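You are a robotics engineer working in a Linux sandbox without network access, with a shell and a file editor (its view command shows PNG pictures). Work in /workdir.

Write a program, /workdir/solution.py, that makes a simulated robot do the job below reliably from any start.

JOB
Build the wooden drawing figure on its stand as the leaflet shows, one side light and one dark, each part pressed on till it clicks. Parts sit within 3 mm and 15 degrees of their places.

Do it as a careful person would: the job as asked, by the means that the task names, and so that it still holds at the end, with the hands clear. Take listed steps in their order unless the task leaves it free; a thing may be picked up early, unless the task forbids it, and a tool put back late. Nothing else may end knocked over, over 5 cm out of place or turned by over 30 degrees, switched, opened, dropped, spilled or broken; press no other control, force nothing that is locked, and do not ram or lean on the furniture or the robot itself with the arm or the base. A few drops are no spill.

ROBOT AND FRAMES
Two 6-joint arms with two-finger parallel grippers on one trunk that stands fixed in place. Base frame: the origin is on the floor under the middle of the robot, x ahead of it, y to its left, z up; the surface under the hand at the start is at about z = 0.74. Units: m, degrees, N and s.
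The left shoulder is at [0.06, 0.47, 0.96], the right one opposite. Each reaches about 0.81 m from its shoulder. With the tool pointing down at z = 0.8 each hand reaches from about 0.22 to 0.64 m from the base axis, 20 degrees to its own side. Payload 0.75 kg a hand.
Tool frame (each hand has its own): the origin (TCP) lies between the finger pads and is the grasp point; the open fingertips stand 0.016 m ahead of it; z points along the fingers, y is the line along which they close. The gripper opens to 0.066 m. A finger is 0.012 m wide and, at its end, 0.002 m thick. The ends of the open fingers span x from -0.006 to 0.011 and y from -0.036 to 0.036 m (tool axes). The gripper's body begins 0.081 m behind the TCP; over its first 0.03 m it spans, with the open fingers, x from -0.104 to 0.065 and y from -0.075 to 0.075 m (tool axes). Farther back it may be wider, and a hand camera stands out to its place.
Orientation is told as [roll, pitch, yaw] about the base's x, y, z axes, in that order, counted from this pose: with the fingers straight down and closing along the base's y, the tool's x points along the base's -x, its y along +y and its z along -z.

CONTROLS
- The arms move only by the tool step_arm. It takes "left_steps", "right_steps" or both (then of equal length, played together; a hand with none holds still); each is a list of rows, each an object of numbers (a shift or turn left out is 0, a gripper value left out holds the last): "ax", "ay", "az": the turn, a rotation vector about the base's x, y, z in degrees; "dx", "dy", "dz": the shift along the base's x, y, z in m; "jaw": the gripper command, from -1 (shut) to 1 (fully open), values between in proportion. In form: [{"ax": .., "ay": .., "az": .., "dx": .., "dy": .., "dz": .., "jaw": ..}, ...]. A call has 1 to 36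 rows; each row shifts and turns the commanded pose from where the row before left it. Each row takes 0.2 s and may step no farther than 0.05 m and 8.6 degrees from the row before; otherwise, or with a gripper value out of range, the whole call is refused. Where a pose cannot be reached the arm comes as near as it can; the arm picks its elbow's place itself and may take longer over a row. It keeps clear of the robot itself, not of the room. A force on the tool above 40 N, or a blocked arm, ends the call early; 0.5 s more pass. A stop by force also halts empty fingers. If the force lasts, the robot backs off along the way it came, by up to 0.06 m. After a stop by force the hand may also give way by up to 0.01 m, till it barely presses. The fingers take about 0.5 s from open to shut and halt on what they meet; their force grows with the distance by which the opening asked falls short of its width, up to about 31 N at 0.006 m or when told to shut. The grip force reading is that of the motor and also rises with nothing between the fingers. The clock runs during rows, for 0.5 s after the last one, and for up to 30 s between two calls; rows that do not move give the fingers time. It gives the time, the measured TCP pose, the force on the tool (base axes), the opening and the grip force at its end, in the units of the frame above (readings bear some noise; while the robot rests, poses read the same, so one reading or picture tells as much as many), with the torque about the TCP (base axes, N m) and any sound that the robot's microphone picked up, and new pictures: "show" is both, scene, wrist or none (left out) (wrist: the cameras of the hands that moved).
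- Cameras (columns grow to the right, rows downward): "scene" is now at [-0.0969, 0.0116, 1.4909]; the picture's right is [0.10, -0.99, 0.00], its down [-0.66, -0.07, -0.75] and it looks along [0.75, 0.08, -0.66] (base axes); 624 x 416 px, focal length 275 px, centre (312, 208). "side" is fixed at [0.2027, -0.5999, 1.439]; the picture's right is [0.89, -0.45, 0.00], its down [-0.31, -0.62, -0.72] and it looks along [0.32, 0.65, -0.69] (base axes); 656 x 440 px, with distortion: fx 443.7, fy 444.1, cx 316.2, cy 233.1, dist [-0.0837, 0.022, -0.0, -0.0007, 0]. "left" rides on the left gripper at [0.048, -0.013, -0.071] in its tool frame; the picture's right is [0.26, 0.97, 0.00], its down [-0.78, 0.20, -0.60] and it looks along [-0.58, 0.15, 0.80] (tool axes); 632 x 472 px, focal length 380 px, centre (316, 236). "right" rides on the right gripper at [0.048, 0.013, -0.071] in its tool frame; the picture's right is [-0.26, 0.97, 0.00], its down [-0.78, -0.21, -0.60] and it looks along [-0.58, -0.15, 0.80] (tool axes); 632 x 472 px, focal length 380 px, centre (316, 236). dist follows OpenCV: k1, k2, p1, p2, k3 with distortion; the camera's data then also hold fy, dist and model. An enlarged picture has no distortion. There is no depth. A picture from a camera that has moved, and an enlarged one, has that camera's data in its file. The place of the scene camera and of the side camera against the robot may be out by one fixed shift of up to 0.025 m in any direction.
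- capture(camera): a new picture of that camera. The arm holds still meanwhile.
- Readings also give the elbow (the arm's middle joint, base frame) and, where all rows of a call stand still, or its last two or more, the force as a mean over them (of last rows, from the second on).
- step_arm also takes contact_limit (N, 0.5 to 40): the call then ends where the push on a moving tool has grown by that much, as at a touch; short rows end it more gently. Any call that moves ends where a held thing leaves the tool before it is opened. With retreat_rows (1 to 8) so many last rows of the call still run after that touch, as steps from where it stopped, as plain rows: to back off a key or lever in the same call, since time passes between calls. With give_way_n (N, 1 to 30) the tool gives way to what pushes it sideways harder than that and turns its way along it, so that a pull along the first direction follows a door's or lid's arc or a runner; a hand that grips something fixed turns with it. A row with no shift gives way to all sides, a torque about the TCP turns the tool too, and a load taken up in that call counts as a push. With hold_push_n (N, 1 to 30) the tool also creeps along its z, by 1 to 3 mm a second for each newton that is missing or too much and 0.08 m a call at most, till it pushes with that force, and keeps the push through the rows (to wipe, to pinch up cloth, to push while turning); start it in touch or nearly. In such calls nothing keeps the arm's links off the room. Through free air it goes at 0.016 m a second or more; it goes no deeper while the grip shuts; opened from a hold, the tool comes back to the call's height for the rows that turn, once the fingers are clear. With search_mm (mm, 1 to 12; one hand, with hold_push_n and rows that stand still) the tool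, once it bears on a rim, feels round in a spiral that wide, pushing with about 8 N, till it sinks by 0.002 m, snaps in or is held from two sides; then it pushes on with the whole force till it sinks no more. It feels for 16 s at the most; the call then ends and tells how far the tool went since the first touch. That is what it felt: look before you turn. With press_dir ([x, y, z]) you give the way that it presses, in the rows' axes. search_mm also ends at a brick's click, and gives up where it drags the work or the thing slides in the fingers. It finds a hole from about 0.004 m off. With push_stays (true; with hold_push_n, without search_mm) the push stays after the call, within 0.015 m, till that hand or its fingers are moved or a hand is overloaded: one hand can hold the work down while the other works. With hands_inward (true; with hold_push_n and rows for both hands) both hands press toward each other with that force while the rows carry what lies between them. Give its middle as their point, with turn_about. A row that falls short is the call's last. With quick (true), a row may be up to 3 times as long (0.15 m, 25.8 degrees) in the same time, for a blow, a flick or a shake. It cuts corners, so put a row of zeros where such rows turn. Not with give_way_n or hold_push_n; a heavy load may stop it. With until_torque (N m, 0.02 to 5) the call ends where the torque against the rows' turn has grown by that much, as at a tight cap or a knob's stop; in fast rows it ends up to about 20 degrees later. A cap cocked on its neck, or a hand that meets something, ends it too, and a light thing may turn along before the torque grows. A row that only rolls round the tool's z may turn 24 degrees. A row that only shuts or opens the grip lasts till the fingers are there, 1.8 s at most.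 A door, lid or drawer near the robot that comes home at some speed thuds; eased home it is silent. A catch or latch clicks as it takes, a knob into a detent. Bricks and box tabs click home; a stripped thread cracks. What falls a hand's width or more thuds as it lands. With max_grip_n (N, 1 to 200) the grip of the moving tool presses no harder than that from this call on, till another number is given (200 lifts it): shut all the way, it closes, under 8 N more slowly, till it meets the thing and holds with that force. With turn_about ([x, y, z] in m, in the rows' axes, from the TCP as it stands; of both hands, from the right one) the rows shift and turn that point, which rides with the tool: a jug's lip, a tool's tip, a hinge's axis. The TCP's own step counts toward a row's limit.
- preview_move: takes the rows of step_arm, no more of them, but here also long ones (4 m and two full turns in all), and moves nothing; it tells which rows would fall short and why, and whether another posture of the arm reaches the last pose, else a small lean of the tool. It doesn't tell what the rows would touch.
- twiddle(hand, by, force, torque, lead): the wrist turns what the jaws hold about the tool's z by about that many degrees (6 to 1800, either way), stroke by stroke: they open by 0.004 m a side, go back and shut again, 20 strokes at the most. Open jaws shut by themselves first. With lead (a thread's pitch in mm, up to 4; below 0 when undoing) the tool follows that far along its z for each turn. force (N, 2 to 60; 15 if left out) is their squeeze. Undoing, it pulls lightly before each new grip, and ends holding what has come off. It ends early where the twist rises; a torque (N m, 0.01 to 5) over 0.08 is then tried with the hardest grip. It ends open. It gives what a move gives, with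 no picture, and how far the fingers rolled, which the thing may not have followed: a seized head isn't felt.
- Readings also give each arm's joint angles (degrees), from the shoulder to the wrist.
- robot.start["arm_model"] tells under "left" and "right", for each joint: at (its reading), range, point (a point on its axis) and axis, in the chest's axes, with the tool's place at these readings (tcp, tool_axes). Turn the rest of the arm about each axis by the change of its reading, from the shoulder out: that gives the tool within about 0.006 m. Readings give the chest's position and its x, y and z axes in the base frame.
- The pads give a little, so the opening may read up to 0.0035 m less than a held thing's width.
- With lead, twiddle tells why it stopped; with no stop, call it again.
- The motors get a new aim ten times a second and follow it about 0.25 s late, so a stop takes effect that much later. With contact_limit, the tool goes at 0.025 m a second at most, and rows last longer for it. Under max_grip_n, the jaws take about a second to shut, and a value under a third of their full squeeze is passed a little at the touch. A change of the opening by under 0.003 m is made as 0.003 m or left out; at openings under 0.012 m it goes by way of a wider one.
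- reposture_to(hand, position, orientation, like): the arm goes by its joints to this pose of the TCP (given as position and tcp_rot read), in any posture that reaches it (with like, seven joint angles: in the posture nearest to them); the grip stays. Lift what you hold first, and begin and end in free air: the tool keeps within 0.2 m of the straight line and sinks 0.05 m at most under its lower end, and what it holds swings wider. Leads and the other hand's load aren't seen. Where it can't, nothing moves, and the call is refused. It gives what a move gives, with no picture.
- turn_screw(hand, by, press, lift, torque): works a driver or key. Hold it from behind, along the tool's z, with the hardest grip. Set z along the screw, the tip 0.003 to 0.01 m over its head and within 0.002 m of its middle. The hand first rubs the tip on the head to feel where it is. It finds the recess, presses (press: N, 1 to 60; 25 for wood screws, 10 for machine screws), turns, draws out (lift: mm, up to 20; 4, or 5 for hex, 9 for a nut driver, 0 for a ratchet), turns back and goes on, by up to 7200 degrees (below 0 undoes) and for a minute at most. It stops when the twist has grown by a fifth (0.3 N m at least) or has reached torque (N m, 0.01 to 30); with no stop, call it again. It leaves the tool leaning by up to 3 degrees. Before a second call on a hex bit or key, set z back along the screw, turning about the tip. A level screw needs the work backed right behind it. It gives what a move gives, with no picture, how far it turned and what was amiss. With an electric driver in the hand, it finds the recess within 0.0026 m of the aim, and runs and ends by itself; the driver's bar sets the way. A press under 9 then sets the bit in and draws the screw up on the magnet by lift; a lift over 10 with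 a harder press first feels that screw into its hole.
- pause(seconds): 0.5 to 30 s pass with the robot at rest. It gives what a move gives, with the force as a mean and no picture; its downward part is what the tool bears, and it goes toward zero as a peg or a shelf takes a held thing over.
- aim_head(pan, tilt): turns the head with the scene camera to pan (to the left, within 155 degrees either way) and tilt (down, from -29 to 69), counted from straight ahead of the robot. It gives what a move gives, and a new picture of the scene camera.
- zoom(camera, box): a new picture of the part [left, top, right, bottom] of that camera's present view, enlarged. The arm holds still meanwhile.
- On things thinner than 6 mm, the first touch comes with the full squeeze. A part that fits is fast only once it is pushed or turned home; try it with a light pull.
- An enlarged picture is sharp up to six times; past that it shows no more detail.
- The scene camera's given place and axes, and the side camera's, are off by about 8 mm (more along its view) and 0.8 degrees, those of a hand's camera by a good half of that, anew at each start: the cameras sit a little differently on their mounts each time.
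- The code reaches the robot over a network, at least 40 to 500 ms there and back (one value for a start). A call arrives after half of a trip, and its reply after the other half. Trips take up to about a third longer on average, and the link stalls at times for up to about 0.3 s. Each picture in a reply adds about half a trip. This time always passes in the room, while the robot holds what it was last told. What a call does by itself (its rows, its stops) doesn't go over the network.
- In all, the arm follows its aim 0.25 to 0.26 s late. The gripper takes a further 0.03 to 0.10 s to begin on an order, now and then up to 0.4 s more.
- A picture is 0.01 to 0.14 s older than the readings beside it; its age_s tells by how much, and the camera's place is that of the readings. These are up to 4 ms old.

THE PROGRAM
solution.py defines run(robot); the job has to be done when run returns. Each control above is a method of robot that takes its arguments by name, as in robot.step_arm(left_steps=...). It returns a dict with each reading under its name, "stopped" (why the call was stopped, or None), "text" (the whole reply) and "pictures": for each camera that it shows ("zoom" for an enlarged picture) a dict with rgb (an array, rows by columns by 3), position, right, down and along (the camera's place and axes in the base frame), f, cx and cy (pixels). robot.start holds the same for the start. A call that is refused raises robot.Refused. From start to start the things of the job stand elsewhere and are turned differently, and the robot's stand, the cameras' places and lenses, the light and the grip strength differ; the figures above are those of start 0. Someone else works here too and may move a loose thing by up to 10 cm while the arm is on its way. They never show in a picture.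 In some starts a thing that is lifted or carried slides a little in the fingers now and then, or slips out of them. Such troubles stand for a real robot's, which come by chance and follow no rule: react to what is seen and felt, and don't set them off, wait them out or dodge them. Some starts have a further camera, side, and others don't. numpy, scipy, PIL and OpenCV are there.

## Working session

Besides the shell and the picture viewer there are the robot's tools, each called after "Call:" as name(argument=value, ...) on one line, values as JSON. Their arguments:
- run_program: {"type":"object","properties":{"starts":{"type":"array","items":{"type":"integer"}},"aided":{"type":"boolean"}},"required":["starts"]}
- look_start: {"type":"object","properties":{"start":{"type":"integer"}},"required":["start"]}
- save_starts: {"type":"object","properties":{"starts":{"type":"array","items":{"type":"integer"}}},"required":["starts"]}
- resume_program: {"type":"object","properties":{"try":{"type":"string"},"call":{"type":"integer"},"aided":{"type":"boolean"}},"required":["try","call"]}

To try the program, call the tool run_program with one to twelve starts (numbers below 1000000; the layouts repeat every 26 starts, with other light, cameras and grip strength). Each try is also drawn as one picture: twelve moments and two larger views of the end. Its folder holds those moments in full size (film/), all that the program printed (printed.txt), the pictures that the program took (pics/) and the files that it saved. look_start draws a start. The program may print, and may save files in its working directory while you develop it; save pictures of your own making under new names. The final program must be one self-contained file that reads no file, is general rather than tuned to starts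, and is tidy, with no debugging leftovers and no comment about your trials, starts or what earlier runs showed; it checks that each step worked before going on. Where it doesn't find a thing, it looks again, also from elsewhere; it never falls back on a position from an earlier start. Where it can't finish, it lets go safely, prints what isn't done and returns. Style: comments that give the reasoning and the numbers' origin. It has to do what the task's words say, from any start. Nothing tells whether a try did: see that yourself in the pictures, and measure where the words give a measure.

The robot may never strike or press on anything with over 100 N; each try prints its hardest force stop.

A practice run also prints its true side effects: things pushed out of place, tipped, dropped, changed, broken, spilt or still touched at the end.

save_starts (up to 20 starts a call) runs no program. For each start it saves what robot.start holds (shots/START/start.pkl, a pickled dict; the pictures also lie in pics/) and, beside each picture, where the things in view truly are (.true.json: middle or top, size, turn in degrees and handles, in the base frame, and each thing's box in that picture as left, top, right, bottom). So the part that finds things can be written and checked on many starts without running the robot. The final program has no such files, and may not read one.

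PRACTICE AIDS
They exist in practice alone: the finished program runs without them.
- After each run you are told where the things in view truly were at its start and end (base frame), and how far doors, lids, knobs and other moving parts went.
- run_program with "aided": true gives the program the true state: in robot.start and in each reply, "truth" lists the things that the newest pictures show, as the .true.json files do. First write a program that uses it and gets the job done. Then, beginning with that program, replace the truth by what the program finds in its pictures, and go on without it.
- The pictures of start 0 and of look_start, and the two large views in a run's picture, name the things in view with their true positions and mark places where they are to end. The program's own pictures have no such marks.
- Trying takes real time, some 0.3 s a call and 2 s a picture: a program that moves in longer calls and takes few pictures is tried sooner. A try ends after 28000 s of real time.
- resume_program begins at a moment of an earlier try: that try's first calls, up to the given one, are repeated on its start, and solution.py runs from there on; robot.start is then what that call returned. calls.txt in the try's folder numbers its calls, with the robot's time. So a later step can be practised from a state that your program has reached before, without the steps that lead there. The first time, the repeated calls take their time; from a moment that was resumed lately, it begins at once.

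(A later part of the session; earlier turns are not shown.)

```bash
cd /workdir && cat src/f_plan.py
```

```text
# ---------------------------------------------------------------------------
# Choosing grips and ways
# ---------------------------------------------------------------------------

# Where each kind can be held: a point between the pads (mm); the bearings about its axis from which the
# hand may come (0: from +y, closing across x); how poor a hold that is for pressing it on; by how many
# degrees the fingers may close askew; how far their tips reach past the point (mm); whether they
# close along its axis instead; and by how many degrees the hand may lean from square to that axis, over the pin.
LEANS = (-53, -46, -40, -28, -15, 0, 10, 20, 28, 34, 40, 46, 53, 60, 75, 90)
Hold = collections.namedtuple("Hold", "point bearings cost play overlap endwise leans", defaults=(13, 9, False, LEANS))
# Wood slips on the pads at about 17 degrees. An oval that is held across its width flips unless it is met squarely.
TOUCHY = 4.5
HOLDS = {
    # A foot is pressed on with a short grip, which keeps the tips above its sole.
    "foot": [Hold((0, -10, 8.5), (90, 270), np.inf, 5), Hold((0, -12, 8.5), (0, 180), np.inf),
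             Hold((0, -12, 8.5), (0, 180), 0, overlap=4.5), Hold((0, -14, 7), (90, 270), np.inf, endwise=True)],
    "shin": [Hold((0, 0, 30), (0,), 0), Hold((0, 0, 42), (0,), 1), Hold((0, 0, 20), (0,), 0.5)],
    "thigh": [Hold((0, 0, 32), (0,), 0), Hold((0, 0, 46), (0,), 1), Hold((0, 0, 22), (0,), 0.5)],
    "upper arm": [Hold((0, 0, 26), (0,), 0), Hold((0, 0, 36), (0,), 0.7)],
    "forearm": [Hold((0, 0, 21), (0,), 0), Hold((0, 0, 28), (0,), 0.7)],
    # Held across its width, a hand rolls out of the fingers. So it is taken by two of its ball's twelve
    # facets, with the fingers' edge halfway between the ball's girth and the palm.
    "hand": [Hold((0, 0, 22), (90,), 0), *(Hold((0, 0, z), (15, -15), 0, overlap=5, leans=leans) for z, leans in
                                           ((1.5, (-40, -28, -15, 0, 10)), (0, (20, 28)), (-2.5, (34, 40))))],
    "head": [Hold((0, 0, 29), (0,), 0)],
    "hips": [Hold((0, 0, 9), (0,), 0, TOUCHY, 13), Hold((0, 0, 13), (90,), 0),
             Hold((-13, 0, 16), (0,), np.inf, endwise=True), Hold((13, 0, 16), (0,), np.inf, endwise=True)],
    # The chest's flanks taper by 14 degrees, which leaves little friction for pressing.
    "chest": [Hold((0, 0, 28), (0, 180), 10, TOUCHY, 13), Hold((0, 0, 22), (0, 180), 10.5, TOUCHY),
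              Hold((0, 0, 50), (90, 270), 1), *(Hold(ball, (), np.inf, overlap=6) for ball in ((0, 0, 7), (-39, 0, 52), (39, 0, 52)))],
    "stand": [Hold((0, 0, 120), range(0, 360, 15), 0, 5), Hold((0, 0, 140), range(0, 360, 15), 1, 5)],
}
# The ways in which the fingers may meet a part askew: the share of its lean that they ignore, and a yaw (degrees).
TWISTS = [(0, 0), (0.5, 0), (1, 0), (0, 4), (0, -4), (1, 12), (1, -12)]
# The fingers come down this much wider than the part.
CLEARANCE = 13 * MM
# The middle of what the fingertips hold, in the tool's frame.
PINCH = shift(PADS * MM, 0, 8 * MM)

# What one more carry costs, against the costs of grips and postures; and the cost of what leads nowhere.
CARRY, HOPELESS = 6, 45

Grips = collections.namedtuple("Grips", "poses widths overlaps costs plays rough firm")
# One carry: the part's pose before and after it, the tool's pose on the part, the part's width there,
# and how the fingers meet it (one of the twists).
Step = collections.namedtuple("Step", "cost arm start goal grip width twist firm rough final")


@functools.cache
def skin(name, spacing):
    """Points all over a thing's surface."""
    out = []
    for piece in SHAPES[name]:
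        axes = [np.linspace(low, high, int((high - low) / spacing) + 2) for low, high in zip(piece.points.min(0), piece.points.max(0))]
        grid = np.stack(np.meshgrid(*axes), -1).reshape(-1, 3)
        heights = grid @ piece.planes[:, :3].T + piece.planes[:, 3]
        shell = np.abs(heights.max(1)) < 0.6 * spacing
        out.append((grid - piece.planes[heights.argmax(1), :3] * heights.max(1, keepdims=True))[shell])
    return np.vstack(out)


def flanks(points):
    """How far to either side (+y, -y) the fingers have to be open for points in the tool's frame."""
    z, half, inner = np.array(FINGER)[[4, 2, 0]].T * MM
    x, y, along = points[(points[:, 2] < z[-1]) & (np.abs(points[:, 0] - PADS * MM) < np.interp(points[:, 2], z, half))].T
    return [(side * y - np.interp(along, z, inner)).max(initial=-STROKE) for side in (1, -1)]


def grip_on(name, at, lean, flip, overlap):
    """The tool's pose on a part, the part's width there and the overlap, or None if the hand doesn't fit.

    In the frame at, the fingers close along x and come from +y, leaning toward +z. Flip turns the hand over.
    """
    along = -np.array([0, np.cos(lean * DEG), np.sin(lean * DEG)])
    T = at @ frame(along, np.cross((-1 if flip else 1, 0, 0), along)) @ shift(-PADS * MM, 0, overlap - FINGER[0][0] * MM)
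    local = apply(inv(T), skin(name, 2 * MM))
    left, right = flanks(local)
    if left + right < STROKE - 3 * MM and min(piece.outside(local[::5]).min() for piece in HAND_BODY) > 10 * MM:
        return T @ shift(0, (left - right) / 2, 0), left + right, overlap
    return None


@functools.cache
def grips_on(name):
    """The grips that hold a part squarely, with their costs for pressing it on."""
    out = []
    for hold in HOLDS[kind_of(name)]:
        for bearing, lean, flip in itertools.product(hold.bearings, hold.leans, (False, True)):
            at = shift(*np.multiply(hold.point, MM)) @ rz(bearing * DEG)
            if hold.endwise:
                at = at @ rx((90 - LYING.get(kind_of(name), 90)) * DEG) @ ry(np.pi / 2)
            # A hand that leans little leaves the joint in view; unflipped, its own camera sees the joint too.
            pressing = hold.cost + ((lean - 20) / 30) ** 2 + 0.5 * flip if lean > -20 else np.inf
            if name == "stand":
                # The hand's camera has to see the stand's base.
                pressing = hold.cost + ((lean - 70) / 30) ** 2 if lean > (70 if flip else 20) else np.inf
            if (hold.overlap >= 5 and name != "stand" or pressing < np.inf) and (grip := grip_on(name, at, lean, flip, hold.overlap * MM)):
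                out.append((*grip, pressing, hold.play, 0, hold.play != TOUCHY))
    return out


def slant(name, T, width):
    """The steepest slope (an angle) down which a squeeze could drive a part: out of the fingers, or round."""
    points = apply(inv(T @ PINCH), skin(name, 1.2 * MM))
    points = points[np.hypot(points[:, 0], points[:, 2]) < 0.03]
    moves = [(np.eye(4), 1), (shift(0, 0, 3 * MM), 3 * MM), (shift(3 * MM), 3 * MM), (shift(-3 * MM), 3 * MM)]
    moves += [(way(turned * DEG), 10 * DEG * width * 0.7) for way in (rx, rz) for turned in (10, -10)]
    widths = [sum(flanks(apply(PINCH @ move, points))) for move, _ in moves]
    return np.arctan(max((widths[0] - other) / (2 * way) for other, (_, way) in zip(widths, moves)))


def rough_grips(thing):
    """Grips from all around on a part as it lies. They only serve to fetch it from where no good one reaches.

    They cost the more, the more on the slant the pads meet the part and the farther from its middle.
    """
    out, kind = [], kind_of(thing.name)
    for point, overlap in {(hold.point, hold.overlap) for hold in HOLDS[kind] if not hold.endwise}:
        at = apply(thing.T, np.multiply(point, MM))
        for yaw, way in itertools.product(range(0, 360, 10), ((28, False), (40, False), (46, True))):
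            if grip := grip_on(thing.name, inv(thing.T) @ shift(*at) @ rz(yaw * DEG) @ rx(np.pi / 2), *way, overlap * MM):
                slope = slant(thing.name, *grip[:2])
                firm = slope < 10 * DEG and (kind not in OVAL or grip[1] < 1.6 * MM * np.max(PROFILES[kind], 0)[1])
                cost = 4 + (slope / (8 * DEG)) ** 2 + (np.linalg.norm(at - thing.centre) / 0.02) ** 2 + 8 * (kind == "hand" and not firm)
                out += [(*grip, np.inf, 0, cost, firm)] * int(cost < 30)
    return out


def twist_on(thing, share, yaw):
    """The turn (base axes) of one of the twists."""
    leaning = lean(thing)
    return rz(yaw * DEG) @ turn(leaning * share * (np.linalg.norm(leaning) < 30 * DEG and kind_of(thing.name) not in ROUND))


def twisted(T, twists):
    """Tool poses turned about their fingertips."""
    T = T @ PINCH
    T[..., :3, :3] = twists[..., :3, :3] @ T[..., :3, :3]
    return T @ inv(PINCH)


def opening_for(widths, twists):
    return np.minimum(widths + CLEARANCE + 20 * MM * np.abs(twists[..., 0, 1]), STROKE)


BODY_POINTS = np.vstack([piece.points for piece in HAND_BODY])


def on_robot(arm, T):
    """Whether the hand is where the robot won't let it go: at its own base or by the arm's column."""
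    points = np.vstack([BODY_POINTS[::2] * (1, 0, 1), np.multiply([(0, -25, 16), (0, 25, 16), (0, -75, -85), (0, 75, -85)], MM)])
    x, y, z = np.moveaxis(points @ np.swapaxes(T[..., :3, :3], -1, -2) + (T[..., None, :3, 3] - arm.shoulder), -1, 0)
    meets = ((x < 0.14) & (z < -0.118) | (x < 0.172) & (z < -0.18) | (np.hypot(x, y) < np.where(z < -0.07, 0.18, 0.13))).any(-1)
    for barred in arm.barred:
        meets |= (np.linalg.norm(T[..., :3, 3] - barred[:3, 3], axis=-1) < 0.03) & alike(T, barred, 18)
    return meets


def strain(arm, T):
    """The cost of postures: none in the middle of the joints' ranges, endless beyond them."""
    q = arm.joints(T)
    spare = np.minimum(q - RANGES[:, 0], RANGES[:, 1] - q)
    # The tool lies up to 6 degrees from where it is read; the straighter the wrist, the more the rolls turn for that.
    spare[..., 3::2] = (spare[..., 3::2] + 7 * DEG) * np.sin(q[..., 4:5]) - 7 * DEG
    cost = 3 * (np.clip(1 - spare / (np.array([10, 10, 30, 15, 20, 15]) * DEG), 0, 1) ** 2).sum(-1)
    cost = np.where((spare < 0).any(-1), np.nan, cost)
    fair = ~np.isnan(cost)
    fair[fair] = ~on_robot(arm, T[fair])
    return np.where(fair, cost, np.inf)


def lowest(T, points):
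    return (T[..., 2, :3] @ points.T).min(-1) + T[..., 2, 3]


class Obstacles:
    """What an arm has to keep clear of, as clouds of points, and the table."""

    def __init__(self, board, things, clutter):
        self.board, self.things = board, list(things)
        pins = apply(board.T, [(u * MM, v * MM, z * MM) for u, v in BOARD_PINS for z in (2, 5, 8)])
        self.fine = np.vstack([pins] + [apply(thing.T, skin(thing.name, 3 * MM)) for thing in self.things])
        self.coarse = np.vstack([pins, clutter] + [apply(thing.T, skin(thing.name, 8 * MM)) for thing in self.things])

    def tips(self, T, opening):
        """How far the fingertips are above the floor, with the board counted 3 mm wider."""
        corners = np.zeros(np.shape(opening) + (4, 3)) + [((PADS + x) * MM, 0, FINGER[0][0] * MM) for x in (-5.5, 5.5) * 2]
        corners[..., 1] = np.multiply.outer(np.add(opening, 2 * MM) / 2, (1, 1, -1, -1))
        corners = corners @ np.swapaxes(T[..., :3, :3], -1, -2) + T[..., None, :3, 3]
        return (corners[..., 2] - self.board.raised(corners) - np.where(self.board.inside(corners) > -3 * MM, FLOOR, TABLE)).min(-1)

    def backed_off(self, T, opening):
        """Poses drawn back along the fingers till the tips clear the floor, and by how much."""
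        back = np.clip((0.5 * MM - self.tips(T, opening)) / np.maximum(-T[..., 2, 2], 0.05), 0, None)
        T = T.copy()
        T[..., :3, 3] -= T[..., :3, 2] * back[..., None]
        return T, back

    def finger_room(self, T, opening):
        near = self.fine[np.abs(self.fine - T[:3, 3]).max(1) < 0.1]
        local = apply(inv(T), np.vstack([near, T[:3, 3] + 1]))
        return min(piece.outside(local).min() for piece in fingers(round(opening, 3)))

    def body_room(self, arm, T, more=()):
        """The least room around hand and forearm (and more pieces in the tool's frame) at one pose."""
        local = apply(inv(T), self.coarse)
        local = np.vstack([local[np.abs(local + (0.02, 0, 0.09)).max(1) < 0.2], np.ones(3)])
        pieces = [*HAND_BODY, *more]
        room = min(piece.outside(local).min() for piece in pieces)
        room = min(room, min(lowest(T, piece.points) for piece in pieces) - FLOOR)
        elbow, wrist, _ = arm.links(arm.joints(T, anyhow=True))
        high = self.coarse[self.coarse[:, 2] > min(wrist[2], elbow[2]) - 0.08] - wrist
        share = np.clip(high @ (elbow - wrist) / FORE ** 2, 0, 1)
        return min(room, np.linalg.norm(high - share[:, None] * (elbow - wrist), axis=1).min(initial=1) - 0.04)

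    def crowding(self, arm, poses, opening, least=6 * MM):
        """The cost of how near the hand comes to things along these poses.

        Fingertips are placed to a millimetre or two and may brush a loose part. The hand's body may be
        6 mm from where it is thought to be.
        """
        body = min(self.body_room(arm, T) for T in poses)
        if body < least:
            return np.inf
        finger = min(self.finger_room(T, opening) for T in poses)
        if finger < -2 * MM:
            return np.inf
        return (max(0, 4 * MM - finger) / (2 * MM)) ** 2 + (max(0, 20 * MM - body) / (7 * MM)) ** 2

    def reaching(self, arm, T, opening):
        """The cost of the room on the way in to a grip."""
        return self.crowding(arm, [T, T @ shift(0, 0, -0.02), hover(T, 0.04), lookout(T)], opening)

    def free_spots(self, thing, keep_off, count=3):
        """That many spots on either side where a part has most room on a flat floor, away from some points; with their costs."""
        x, y = np.meshgrid(np.arange(0.30, 0.54, 0.015), np.arange(-0.40, 0.41, 0.015))
        spots = np.column_stack([x.ravel(), y.ravel(), np.zeros(x.size)])
        spots[:, 2] = self.board.floor(spots)
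        size = np.linalg.norm(thing.points - thing.middle, axis=1).max()
        room = KDTree(self.coarse[self.coarse[:, 2] < FLOOR + 0.1, :2]).query(spots[:, :2])[0]
        room = np.minimum(room, np.abs(self.board.inside(spots)) + 0.01) - size
        costs = (np.where(room > 3 * MM, (1 - ramp(room, 0, 0.035)) ** 2 * 3, np.inf)
                 + ((spots[:, 0] - 0.41) / 0.1) ** 2 + ((np.abs(spots[:, 1]) - 0.2) / 0.12) ** 2
                 + 20 * ramp(KDTree(np.array(keep_off)[:, :2]).query(spots[:, :2])[0] - size, 0.15, 0.06))
        chosen = []
        for side in [1, -1] * count:
            best = np.where(side * spots[:, 1] > 0, costs, np.inf).argmin()
            if np.isfinite(costs[best]):
                chosen.append((spots[best], costs[best]))
            costs = np.where(np.linalg.norm(spots - spots[best], axis=1) < 0.05, np.inf, costs)
        return chosen

    def vantage(self, arm, point, ways, costs):
        """The hand's pose that shows a point best, with the camera at the end of one of these ways from it."""
        # The point is to show above the picture's middle, clear of the fingers.
        T = np.array([[frame(-way, np.cross(way, (0.6, 0.8, 0.01)), point + way) @ rz(roll * DEG) @ rx(-0.25)
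                       for roll in range(0, 360, 15)] for way in ways]) @ inv(arm.camera)
        far = np.abs(arm.joints(T, anyhow=True) - arm.q) @ (0.3, 0.3, 0.3, 0.2, 0.2, 0.2)
        around = self.coarse[np.linalg.norm(self.coarse - point, axis=1) > 0.03] - point

        def extra(index):
            way = ways[index[0]]
            aside = np.linalg.norm(around - np.clip(around @ way / (way @ way), 0, 1)[:, None] * way, axis=1).min()
            room = self.body_room(arm, T[index], fingers(STROKE))
            if room < 0.025 or on_robot(arm, shift(-0.03, 0, -0.03) @ T[index]):
                return np.inf
            return 10 * ramp(aside, 0.025, 0.005) + 5 * ramp(room, 0.06, 0.025)
        index = cheapest(strain(arm, T) + far + (costs + RANDOM.uniform(0, 0.5, len(ways)))[:, None], extra, 120)[1]
        return T[index] if index else None

    def route(self, arm, goal, wanted):
        """Joint angles that lead from the arm's posture to the goal's with the room wanted; None if none do."""
        more = list(fingers(round(arm.opening, 3)))
        if arm.load:
            held = apply(arm.grip, arm.load.points) / MM
            more.append(Piece(held[ConvexHull(held).vertices], ""))
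        ends = [arm.q, goal]
        poses = arm.tool(np.array(ends))
        rooms, spots, cornered = np.array([self.body_room(arm, T, more) for T in poses]), poses[:, :3, 3], on_robot(arm, poses)

        def clear(a, b):
            count = int(np.abs(b - a) @ (0.5, 0.5, 0.4, 0.2, 0.25, 0.12) / 0.02) + 2
            for T in arm.tool(np.linspace(a, b, count))[np.argsort(np.abs(np.arange(count) % 4 - 2), kind="stable")]:
                # Near its ends, the way needs only the room that these have.
                far = np.linalg.norm(T[:3, 3] - spots, axis=1)
                need = min(wanted, *(rooms - 2 * MM + 0.15 * np.maximum(0, far - 0.06)))
                if self.body_room(arm, T, more) < need or on_robot(arm, T) and not (cornered & (far < 0.05)).any():
                    return False
            return True

        stops = [shift(0, 0, up) @ arm.tool(q) @ shift(0, 0, -back) for q in ends for up, back in ((0.06, 0), (0.04, 0.07), (0.14, 0.04))]
        stops += [shift(x, y * arm.side, z) @ rz(-arm.side * a) @ ry(b)
                  for x, y, z, a, b in RANDOM.uniform((0.22, 0.1, 0.9, -0.3, 2.0), (0.5, 0.45, 1.2, 1.5, 3.1), (14, 5))]
        nodes = np.array(ends + [q for q in arm.joints(np.array(stops)) if not np.isnan(q).any()])
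        lengths = np.linalg.norm((nodes[:, None] - nodes) * (0.5, 0.5, 0.4, 0.15, 0.2, 0.08), axis=2) + 0.03
        checked = set()
        while True:
            before = dijkstra(lengths, indices=0, return_predecessors=True)[1]
            if before[1] < 0:
                return None
            chain = [1]
            while chain[0]:
                chain.insert(0, before[chain[0]])
            for a, b in zip(chain, chain[1:]):
                if (a, b) not in checked and not clear(nodes[a], nodes[b]):
                    lengths[a, b] = lengths[b, a] = 0
                    break
                checked.add((a, b))
            else:
                return list(nodes[chain[1:]])


def lookout(T, back=0.075):
    """A pose short of T from which the camera has T's spot in view and the fingers don't hide it."""
    return T @ shift(0.15 * back, 0, -back)


def hover(T, up=0.03, back=0.0):
    return shift(0, 0, up) @ T @ shift(0, 0, -back)


def entry(T):
    """The pose from which a part is brought to its seat: clear of the figure, even if the arm is 15 mm off."""
    return hover(T, 0.03, 0.04)


def table_poses(arm, name, places, grips, obstacles, twists=np.eye(4)):
    """The tool's poses for each place and grip, their costs, and the openings on the way there."""
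    T = twisted(places[..., None, :, :] @ grips.poses, twists)
    opening = opening_for(grips.widths, twists) + np.zeros(T.shape[:-2])
    down = -T[..., 2, 2]
    T, back = obstacles.backed_off(T, opening)
    # How far the tips still reach past the part's middle. Along a slim part, a leaning fingertip's corner counts, too.
    corner = 2 * MM if kind_of(name) in ("foot", "head") else 5 * MM
    overlap = grips.overlaps - back + corner * np.minimum(np.abs(T[..., 2, 0]) / np.maximum(down, 0.05), 1)
    cost = np.full(back.shape, np.inf)
    fair = (overlap > 1.5 * MM) & (down > 0.05) & (lowest(T, BODY_POINTS) > FLOOR + 6 * MM)
    skew = np.arcsin(np.clip(T[fair][:, 2, 1], -1, 1))
    cost[fair] = (strain(arm, T[fair]) + np.minimum(strain(arm, lookout(T[fair])), 20) + (skew / (12 * DEG)) ** 2
                  + (np.clip(5.5 * MM - overlap[fair], 0, None) / (1.2 * MM)) ** 2)
    return T, cost, opening


def cheapest(guesses, extra, limit=60):
    """Goes through options by their first costs, adding the extra cost of each, till none can be cheaper.

    Gives the best total and its index.
    """
    best = np.inf, None
    for flat in np.argsort(guesses, axis=None)[:limit]:
        index = np.unravel_index(flat, guesses.shape)
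        if guesses[index] >= best[0] - 0.2:
            break
        total = guesses[index] + extra(index)
        if total < best[0]:
            best = total, index
    return best


def seat_costs(arm, name, T, holds, stray=17):
    """The first costs of pressing a part on from these tool poses, given those of the holds.

    The hand may stray from the part's own side of the figure by so many degrees.
    """
    cost = holds + np.where(lowest(T, BODY_POINTS) < FLOOR + 6 * MM, np.inf, 0)
    fair = np.isfinite(cost)
    cost[fair] += strain(arm, T[fair]) + strain(arm, entry(T[fair]))
    if name != "stand":
        # From its own side of the figure, a hand leaves the joint in view of the head and of the other
        # hand. From the other side it would have to reach past the rod.
        side = ("light" in name) - ("dark" in name) or arm.side
        across = side * unit(T[..., :2, 2])[..., 1]
        weight = 3 if kind_of(name) in LIMBS else 1
        cost += np.where(across > np.sin(stray * DEG), np.inf, weight * (1.5 * (1 + across) + 2 * (side != arm.side)))
    return cost


def best_seat(arm, T, costs, width, obstacles, room):
    """The least cost of pressing a part on from one of these tool poses, with that much room, and its index."""
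    opening = min(width + 5 * MM, STROKE)
    return cheapest(costs, lambda index: 2 * obstacles.crowding(arm, [T[index], entry(T[index])], opening, room), 12)


class Planner:
    """Plans how one part gets to one of its goals: at once, or by way of a spot where it is taken anew.

    The obstacles are those of now, and later those that there will be when it is taken anew.
    """

    def __init__(self, arms, thing, goals, obstacles, spent, later, rough):
        self.arms, self.thing, self.obstacles, self.later, self.spent = arms, thing, obstacles, later, spent
        self.name, self.turns = thing.name, symmetries(thing.name)
        # Of the poses that look alike, the one with y uppermost comes first, as it does among the rests.
        starts = max(thing.T @ self.turns, key=lambda T: T[2, 1]) @ self.turns
        self.grips = Grips(*map(np.array, zip(*grips_on(self.name), *(rough_grips(Thing(self.name, starts[0])) if rough else []))))
        twists = [twist for twist in TWISTS if twist[0] == 0 or twist[1] or kind_of(self.name) not in ROUND]
        self.twists, self.starts = np.repeat(twists, len(starts), 0), np.tile(starts, (len(twists), 1, 1))
        turns = np.repeat([twist_on(thing, *twist) for twist in twists], len(starts), 0)
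        closing = (self.starts[:, None] @ self.grips.poses)[..., :3, 1]
        askew = np.arccos(np.clip(np.einsum("jki,jil,jkl->jk", closing, turns[:, :3, :3], closing), -1, 1)) / DEG
        awkward = np.where(askew < self.grips.plays + 0.01, askew / 3 + 0.3 * self.twists.any(1)[:, None], np.inf) + self.grips.rough
        awkward[1:, self.grips.rough > 0] = np.inf
        self.goals = (goals[:, None] @ self.turns).reshape(-1, 4, 4)
        self.takes, self.seats = {}, {}
        for arm in arms:
            T, cost, opening = table_poses(arm, self.name, self.starts, self.grips, obstacles, turns[:, None])
            cost = cost + awkward
            for side, failed in spent[self.name]:
                # Grips like one that has failed cost more.
                cost = cost + 4 * (side == arm.name) * ramp(np.einsum("...ij,ij", T[..., :3, :3], failed[:3, :3]), 2.5, 3)
            self.takes[arm] = T, cost, opening
            T = self.goals[:, None] @ self.grips.poses
            self.seats[arm] = T, seat_costs(arm, self.name, T, self.grips.costs)
        self.seat = functools.cache(self.seat)
        self.take = functools.cache(self.take)

    def seat(self, arm, k):
        """The cost of pressing the part on with this grip, and the goal for it."""
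        T, cost = self.seats[arm]
        total, index = best_seat(arm, T[:, k], cost[:, k], self.grips.widths[k], self.later, 12 * MM)
        return total, self.goals[index] if index else None

    def take(self, arm, j, k):
        T, _, opening = self.takes[arm]
        return self.obstacles.reaching(arm, T[j, k], opening[j, k])

    def step(self, cost, arm, j, k, goal, final):
        return Step(cost, arm, self.starts[j], goal, self.grips.poses[k], self.grips.widths[k], self.twists[j],
                    self.grips.firm[k], self.grips.rough[k] > 0, final)

    def sway(self, arm, starts, ends):
        """The cost of carrying the stand between tool poses for each grip.

        If it tilts on the way, it spins round its rod. In a stretched arm, its weight reads as a blow.
        """
        if self.name != "stand":
            return 0
        starts, ends = arm.joints(starts, anyhow=True), arm.joints(ends, anyhow=True)
        tilt = np.arccos(np.clip((arm.tool((starts + ends) / 2) @ inv(self.grips.poses))[..., 2, 2], -1, 1))
        return (tilt / (8 * DEG)) ** 2 + 8 * ramp(np.minimum(starts, ends)[..., 2], 70 * DEG, 40 * DEG) ** 2

    def direct(self):
        """The best step that takes the part straight to its goal, or None."""
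        steps = []
        for arm in self.arms:
            T, cost, _ = self.takes[arm]
            least = self.seats[arm][1].min(0)

            def extra(index):
                seat = self.seat(arm, index[1])[0]
                return seat if np.isinf(seat) else seat - least[index[1]] + self.take(arm, *index)
            total, index = cheapest(cost + least + self.sway(arm, T, self.seats[arm][0][0]), extra, 150)
            if index:
                steps.append(self.step(total, arm, *index, self.seat(arm, index[1])[1], True))
        return min(steps, key=lambda step: step.cost, default=None)

    def by_way_of(self, places, costs, doubt):
        """The best step that puts the part down at one of these places, or None.

        Its cost counts the carries after it. Those after the next count by the doubt, as nothing is known of the room for them.
        """
        places = places[:, None] @ (self.turns[:1] if kind_of(self.name) in ROUND else self.turns)
        there = {arm: table_poses(arm, self.name, places, self.grips, self.obstacles) for arm in self.arms}
        # Costs by place, arm, symmetry and grip; and by arm and grip, of going on from such a hold.
        touch = np.stack([there[arm][1] for arm in self.arms], 1) + self.grips.rough
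        onward = np.array([[[self.seat(arm, k)[0] if usable else np.inf for k, usable in enumerate(row)]]
                           for arm, row in zip(self.arms, np.isfinite(touch).any((0, 2)))])
        onward = onward + np.stack([self.sway(arm, there[arm][0], self.seats[arm][0][0]) + np.zeros_like(there[arm][1])
                                    for arm in self.arms], 1)
        for _ in range(2):
            worth = costs + (touch + onward).min((1, 2, 3))
            onward = np.minimum(onward, doubt * CARRY + (touch + worth[:, None, None, None]).min((0, 2))[:, None])
        ahead = touch + onward
        # A part may be moved just to get it out of the way, while its own seat is still blocked.
        least = np.minimum(ahead.min((1, 2, 3)), HOPELESS)

        @functools.cache
        def go_on(p):
            def extra(index):
                T, _, opening = there[self.arms[index[0]]]
                return self.later.reaching(self.arms[index[0]], T[p][index[1:]], opening[p][index[1:]])
            return min(cheapest(ahead[p], extra, 8)[0], HOPELESS) - least[p]

        # A rough hold may leave the part anyhow between the fingers, so it is only put down as it lay.
        upset = np.where((places[..., 2, :3] @ self.starts[0, 2, :3] < 0.8)[..., None] & (self.grips.rough > 0), np.inf, 0)
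        steps = []
        for arm in self.arms:
            cost, (put, put_cost, opening) = self.takes[arm][1], there[arm]
            usable = np.isfinite(put_cost).any((0, 1))
            # For each grip, the cost of the best way to take the part with it, and that way.
            first, best = np.full(cost.shape[1], np.inf), np.zeros(cost.shape[1], int)
            for flat in np.argsort(np.where(usable, cost, np.inf), axis=None)[:200]:
                j, k = np.unravel_index(flat, cost.shape)
                if usable[k] and np.isfinite(cost[j, k]) and np.isinf(first[k]):
                    first[k], best[k] = cost[j, k] + self.take(arm, j, k), j
            carry = first + put_cost + upset + self.sway(arm, self.takes[arm][0][best, np.arange(len(best))], put)
            total, index = cheapest(carry + (costs + least)[:, None, None],
                                    lambda index: go_on(index[0]) + self.obstacles.reaching(arm, put[index], opening[index]), 200)
            if index:
                p, j, k = index
                steps.append(self.step(total, arm, best[k], k, places[p, j], False))
        return min(steps, key=lambda step: step.cost, default=None)
```

```bash
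cd /workdir && cat src/h_job.py && cat e10.py && cat src/z_debug.py && ls runs/045* -d && cat lg.py
```

```text
# ---------------------------------------------------------------------------
# What to carry where
# ---------------------------------------------------------------------------

# The stand's turn: toes toward the robot, the light side at the left arm.
FACING = rz(-np.pi / 2)


class Foreman(Cell):
    """Chooses the next carry."""

    chosen_site = None

    @property
    def site(self):
        """The stand's pose under the figure."""
        return self.things["stand"].T if self.built else self.chosen_site

    def choose_site(self):
        """Where the stand is to be: on a flat floor, between the arms, with few parts to clear away."""
        stand = self.things["stand"]
        spots = np.array([(x, y, 0) for x in np.arange(0.36, 0.53, 0.01) for y in np.arange(-0.1, 0.11, 0.01)] + [stand.T[:3, 3]])
        spots[:, 2] = self.board.floor(spots)
        pins = KDTree(apply(self.board.T, [(u * MM, v * MM, 0) for u, v in BOARD_PINS])).query(spots)[0]
        inside = self.board.inside(spots)
        costs = ((spots[:, 0] - 0.43) / 0.04) ** 2 + (spots[:, 1] / 0.04) ** 2
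        for thing in self.loose:
            costs += CARRY * self.blocks(thing, spots)
        fair = np.where((pins > 0.065) & ((inside > 0.05) | (inside < -0.068)), costs, np.inf)[:-1]
        askew = gap(stand.T, FACING)[1]
        if askew < 15 * DEG and stand.T[2, 2] > np.cos(3 * DEG) and not -0.056 < inside[-1] < 0.04 and costs[-1] < fair.min() + CARRY:
            return stand.T
        return shift(*spots[fair.argmin()]) @ FACING

    def distance(self, thing, spots):
        return KDTree(apply(thing.T, skin(thing.name, 8 * MM))[:, :2]).query(spots[..., :2])[0]

    def blocks(self, thing, spots):
        """Whether a part lies where the stand's base would be, with 8 mm to spare."""
        return (self.distance(thing, spots) < 0.063) & (thing.name != "stand")

    def planner(self, name, ahead=False, rough=False):
        """The planner for a part. Ahead: with the figure as it will be at that part's turn."""
        thing, coming = self.things[name], self.to_do[:self.to_do.index(name)]
        now = later = self.obstacles(thing)
        if coming:
            things = [other for other in now.things if other.name not in coming]
            later = Obstacles(self.board, things + [Thing(n, self.site @ seat_of(n)) for n in coming], self.clutter)
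        return Planner(self.arms, thing, (self.site @ seat_of(name))[None], later if ahead else now, self.spent, later, rough)

    def detour(self, name, keep_off=(), rough=False):
        """The best step that puts a thing down somewhere better. The oftener it was moved, the wider the search."""
        plan, kind = self.planner(name, rough=rough), kind_of(name)
        yaws = [rz(yaw * DEG) for yaw in range(0, 360, 30)]
        if name == "stand":
            # Each carry is to leave less of a turn for the next.
            options = [(self.site @ yaw, gap(yaw, np.eye(4))[1] / (20 * DEG)) for yaw in yaws]
        else:
            spots = plan.obstacles.free_spots(plan.thing, [self.site[:3, 3], *keep_off], 3 + 2 * min(self.moved[name], 2))
            # Slim parts would topple if they were stood up. A part that leans may be set down leaning, and left to tip back.
            ways = [(way, 0) for way in RESTS[name][:-1]] + [(RESTS[name][-1], 2 * (kind == "chest"))] * (kind in ("foot", "hips", "chest"))
            if np.linalg.norm(lean(plan.thing)) > 12 * DEG:
                ways.append((grounded(name, pose(plan.starts[0, :3, :3])), 5))
            options = [(shift(*spot) @ yaw @ way, cost + more) for spot, cost in spots for way, more in ways for yaw in yaws]
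        step = plan.by_way_of(*map(np.array, zip(*options)), 2 + self.moved[name]) if options else None
        if (step is None or step.cost > 22) and not rough and name != "stand":
            return self.detour(name, keep_off, rough=True)
        return step

    def next_step(self, name):
        """The next carry toward getting a thing to its place: which thing, and how."""
        if name == "stand":
            for thing in self.loose:
                if self.blocks(thing, self.site[:3, 3]) and (step := self.detour(thing.name)):
                    return thing.name, step
        step = self.planner(name).direct()
        if step and step.cost < CARRY + 2:
            return name, step
        options = [(step.cost, name, step)] if step else []
        if step := self.detour(name):
            options.append((step.cost + CARRY * max(1, self.moved[name]), name, step))
        if min([option[0] for option in options], default=np.inf) > 25:
            options += self.clearings(name)
        if not options:
            self.forget(name)
            raise Setback(f"no hand can take the {name}")
        return min(options, key=lambda option: option[0])[1:]

    def clearings(self, name):
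        """Carries that take another part out of this one's way, with the cost of the whole."""
        thing, options = self.things[name], []
        goal = apply(self.site @ seat_of(name), thing.middle)
        near = {other.name: min(np.linalg.norm(other.centre - at) for at in (thing.centre, goal))
                for other in self.loose if other is not thing}
        for other in sorted((other for other in near if near[other] < 0.16), key=near.get)[:5]:
            kept = self.things.pop(other)
            step = self.planner(name).direct()
            rest = step.cost if step else CARRY + step.cost if (step := self.detour(name)) else np.inf
            self.things[other] = kept
            if rest < 25 and (step := self.detour(other, [thing.centre])):
                options.append((rest + CARRY * (1 + self.moved[other]) + min(step.cost, 10), other, step))
                break
        return options

    def hemmed_in(self):
        """A loose part that the growing figure would put out of the hands' reach, and a carry that takes it away."""
        for thing in self.loose:
            behind = thing.centre[0] > self.site[0, 3] + 0.1 and abs(thing.centre[1]) < 0.2
            if (behind or self.distance(thing, self.site[:3, 3]) < 0.17) and thing.name not in (*+self.moved, *self.in_reach, "stand"):
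                step = self.planner(thing.name, ahead=True).direct()
                if step and step.cost < 2 * CARRY:
                    self.in_reach.add(thing.name)
                elif step := self.detour(thing.name):
                    return thing.name, step
        return None, None
RESUME = None
STOP = None
_advance, _run = Worker.advance, run
class _Quit(Exception): pass
def _adv(c):
    dump(c)
    if STOP and STOP(c): raise _Quit
    _advance(c)
Worker.advance = _adv
_log = log; _SET = [0]
def log(*w):
    _log(*w)
    if w and isinstance(w[0], str) and w[0] == 'SETBACK':
        _SET[0] += 1; print('  at call', _CALLS[0])
        if _SET[0] > 6: raise _Quit
def run(robot):
    import traceback
    spy = Spy(robot)
    try:
        if RESUME:
            c = restore('/workdir/runs/%s/state%04d.pkl' % RESUME, spy); _CALLS[0] = RESUME[1]
            c.build(); print(c.to_do, c.unlatched())
        else: _run(spy)
    except _Quit: pass
    except Exception: print(traceback.format_exc()[-700:])
    print(_CALLS[0], 'calls', int(time.time() - _T0), 's')
import pickle, time, sys, re
np.set_printoptions(precision=2, suppress=True, linewidth=200)
_N = [0]; _T0 = time.time(); _CALLS = [0]; _TRUTH = {}; _LOG = open('log.txt', 'w'); _RAW = open('raw.txt', 'w')
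def _draw(v, things, screens=()):
    im = np.clip(v.rgb[:, :, ::-1], 0, 255).astype(np.uint8).copy()
    o = Outline(v, things, screens)
    if len(o.places):
        d, s = o.find(.0008)
        for p, a, b, sc in zip(o.pixels, d, s, o.scale):
            cv2.circle(im, tuple(np.round(p * 8).astype(int)), 7, (255, 255, 0) if b > .3 and abs(a) < max(.0005, 1 / sc) else (255, 0, 255), -1, cv2.LINE_AA, 3)
    return im
def _short(n): return ''.join(w[:2] for w in n.split()) if 'fore' not in n else n[:2] + 'fa'
def log(*words):
    out = []; words = list(words)
    while words:
        w = words.pop(0)
        if isinstance(w, View):
            things, screens = words.pop(0), words.pop(0); _N[0] += 1
            im = _draw(w, things, screens); cv2.putText(im, '%d' % _N[0], (5, 30), 0, 1, (0, 255, 255), 2)
            cv2.imwrite('d%03d.jpg' % _N[0], im)
            pickle.dump((_CALLS[0], w.T, [(t.name, t.T) for t in things], [(t.name, t.T) for t in screens]), open('d%03d.pkl' % _N[0], 'wb'))
            out.append('d%03d' % _N[0] + ' ' + ' '.join('%s:%.2f' % (_short(t.name), t.score) for t in things if t.seen > 10))
        elif isinstance(w, (float, np.floating)): out.append('%.2f' % w)
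        elif isinstance(w, np.ndarray): out.append('[' + ' '.join('%.1f' % x for x in w.ravel()) + ']')
        else: out.append(str(w))
    print('c%d %ds %dp' % (_CALLS[0], time.time() - _T0, time.process_time()), *out, file=_LOG, flush=True)
class Spy:
    def __init__(s, robot): s._r = robot; s.start = robot.start; s.Refused = robot.Refused
    def __getattr__(s, n):
        def f(**k):
            r = getattr(s._r, n)(**k); _CALLS[0] += 1
            for t in r.get('truth', []): _TRUTH[t['name']] = t
            print('#%d' % _CALLS[0], n, {a: ('%d rows' % len(b), np.round(np.sum([[w.get(x, 0) for x in ('dx', 'dy', 'dz')] for w in b], 0), 4).tolist(), b[-1].get('jaw')) if a.endswith('steps') else b for a, b in k.items()}, '\n' + r['text'], file=_RAW, flush=True)
            extra = [l for l in r['text'].split('\n') if not re.match(r'((left|right) joints allow a turn about the tool.s z of|time_s|(left|right)_(position|tcp_rot|force|mean force|moment|mean moment|finger_gap|grasp_force|joint angles|elbow)|chest (position|axes)|head pan, tilt):', l)]
            if n in ('step_arm', 'reposture_to') and (r['stopped'] or extra): log('reply', n, r['stopped'], extra)
            return r
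        return f
import ctypes, glob, os
cv2.setNumThreads(1)
for _f in glob.glob(os.path.dirname(np.__file__) + '/../*.libs/*openblas*'):
    for _n in ('scipy_openblas_set_num_threads64_', 'scipy_openblas_set_num_threads'):
        try: getattr(ctypes.CDLL(_f), _n)(1)
        except Exception: pass
class _P(pickle.Pickler):
    def persistent_id(s, o):
        if isinstance(o, type) and globals().get(o.__name__) is o: return ('cls', o.__name__)
        if isinstance(o, Spy): return ('robot', 0)
        if isinstance(o, list) and o and isinstance(o[0], Piece):
            for n, p in SHAPES.items():
                if p is o: return ('shape', n)
def dump(c):
    with open('state%04d.pkl' % _CALLS[0], 'wb') as f: _P(f).dump(c)
def restore(path, robot):
    class U(pickle.Unpickler):
        def persistent_load(s, p): return globals()[p[1]] if p[0] == 'cls' else SHAPES[p[1]] if p[0] == 'shape' else robot
    return U(open(path, 'rb')).load()
runs/045_start52
runs/045_start59
runs/045_start60
runs/045_start65
runs/045_start68
runs/045_start69
runs/045_start70
runs/045_start80
import sys,re
run,a,b=sys.argv[1],int(sys.argv[2]),int(sys.argv[3]); pat=sys.argv[4] if len(sys.argv)>4 else None
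for l in open(f'runs/{run}/log.txt'):
    w=l.rstrip().split(' '); n=int(w[0][1:]); t=' '.join(w[3:])
    if not a<=n<=b or re.match(r"reply \w+ None \['stops so far[^']*'\]$",t): continue
    if pat=='m':
        if re.match(r' d\d|held|look|settled|tips|miss|closed|stock|figure|put down',t): continue
        t=re.sub(r'inhand.*','',t); t=t.replace("reply step_arm None ",'')
    elif pat and not re.search(pat,t): continue
    print(n,t[:210])
```

```bash
cd /workdir && python3 lg.py 045_start60 855 900 | cut -c1-260
```

```text
855 closed 5 12.40 12.32
856 closed 200 11.90 12.32
858 held d355 liha:0.84 [-0.3 -0.1 1.1] [0.7 -5.9 -0.9] 11.90 1
859 figure d356 st:0.68 lifo:0.26 dafo:0.54 lish:0.50 dash:0.74 lith:0.74 dath:0.83 hi:0.74 ch:0.82 he:0.72 liupar:0.77 daupar:0.81 lifa:0.62 dafa:0.81 None 0.70 [467.8 -26.4 751.3] [-0.3 0.4 -91.7]
861 look left d357  [-2.4 4.3 -6.6] [1.9 -0.0 0.0]
864 look right d358 he:0.67 liupar:0.72 daupar:0.72 lifa:0.75 dafa:0.81 bo:0.91 [2.9 2.1 -3.8] [1.0 -0.2 0.3]
865 held d359 liha:0.73 [-0.1 -0.0 0.0] [0.0 0.3 0.1] 11.90 1
867 hypotheses [0.0 0.0 0.0] 143.16
867 hypotheses [0.0 -0.0 0.0] 156.32
867 hypotheses [6.2 -1.0 -2.6] 209.97 212.13
867  d360 ch:0.64 he:0.70 liupar:0.82 daupar:0.71 lifa:0.79 dafa:0.80 liha:0.80
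867  d361 ch:0.64 he:0.70 liupar:0.82 daupar:0.71 lifa:0.79 dafa:0.80 liha:0.80
867  d362 ch:0.64 he:0.70 liupar:0.82 daupar:0.71 lifa:0.79 dafa:0.80 liha:0.80
867 roll 0.86 0.59 0.86 0.45 0.87 -3.85
867 sight [4.6 -32.8 33.8] [-3.2 0.3 -11.2] off [2.1 5.8 -7.9] [5.1 2.2 2.1] site [465.6 -25.8 751.5] [-0.3 0.4 -91.9]
871 reply step_arm None ['heard: snap']
877 held d363 liha:0.53 [-0.1 -0.1 -0.0] [0.1 -0.3 0.3] 11.80 1
879 hypotheses [-0.0 -2.0 0.0] 41.27 41.26
879  d364 he:0.05 liupar:0.19 lifa:0.00 dafa:0.71 liha:0.85
879  d365 he:0.05 liupar:0.19 lifa:0.00 dafa:0.71 liha:0.85
879  d366 he:0.05 liupar:0.19 lifa:0.00 dafa:0.71 liha:0.85
880 held d367 liha:0.55 [-0.1 -0.0 -0.0] [0.0 -0.2 0.2] 11.80 1
882 hypotheses [0.0 0.0 0.0] -0.30
882 hypotheses [1.9 -2.6 -2.5] 8.89 111.01
882 hypotheses [4.0 -2.0 -3.1] 213.79 213.85
882  d368 ch:0.81 he:0.52 liupar:0.63 daupar:0.66 lifa:0.81 dafa:0.81 liha:0.88
882  d369 ch:0.81 he:0.52 liupar:0.63 daupar:0.66 lifa:0.81 dafa:0.81 liha:0.88
882  d370 ch:0.81 he:0.52 liupar:0.63 daupar:0.66 lifa:0.81 dafa:0.81 liha:0.88
882 roll 0.85 0.84 0.83 0.22 0.47 -0.05
882 sight [-0.7 0.4 0.1] [0.4 1.9 -0.5] off [4.5 2.1 -10.8] [5.0 3.3 -0.3] site [465.8 -24.4 751.6] [-0.3 0.4 -91.0]
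890 settled False False 1.80
891 held d371 liha:0.61 [0.0 -0.1 0.1] [0.1 0.6 0.3] 11.90 1
893 hypotheses [0.0 0.0 0.0] 71.82
893  d372 he:0.11 liupar:0.12 lifa:0.52 dafa:0.58 liha:0.82
893  d373 he:0.11 liupar:0.12 lifa:0.52 dafa:0.58 liha:0.82
893  d374 he:0.11 liupar:0.12 lifa:0.52 dafa:0.58 liha:0.82
894 held d375 liha:0.62 [-0.0 0.0 -0.0] [0.0 -0.2 -0.1] 11.90 1
896 hypotheses [0.0 0.0 0.0] 12.60
896 hypotheses [1.9 -2.8 -2.4] 23.65 124.07
896 hypotheses [-0.1 -1.0 -1.4] 207.99 206.17
896  d376 ch:0.88 he:0.55 liupar:0.64 daupar:0.62 lifa:0.80 dafa:0.78 liha:0.85
896  d377 ch:0.88 he:0.55 liupar:0.64 daupar:0.62 lifa:0.80 dafa:0.78 liha:0.85
896  d378 ch:0.88 he:0.55 liupar:0.64 daupar:0.62 lifa:0.80 dafa:0.78 liha:0.85
896 roll 0.89 0.86 0.84 0.21 0.51 -0.21
896 sight [-1.1 0.2 0.3] [1.7 4.3 -2.2] off [6.3 1.5 -14.4] [6.6 3.9 -4.0] site [467.4 -23.1 751.7] [-0.3 0.4 -91.0]
```

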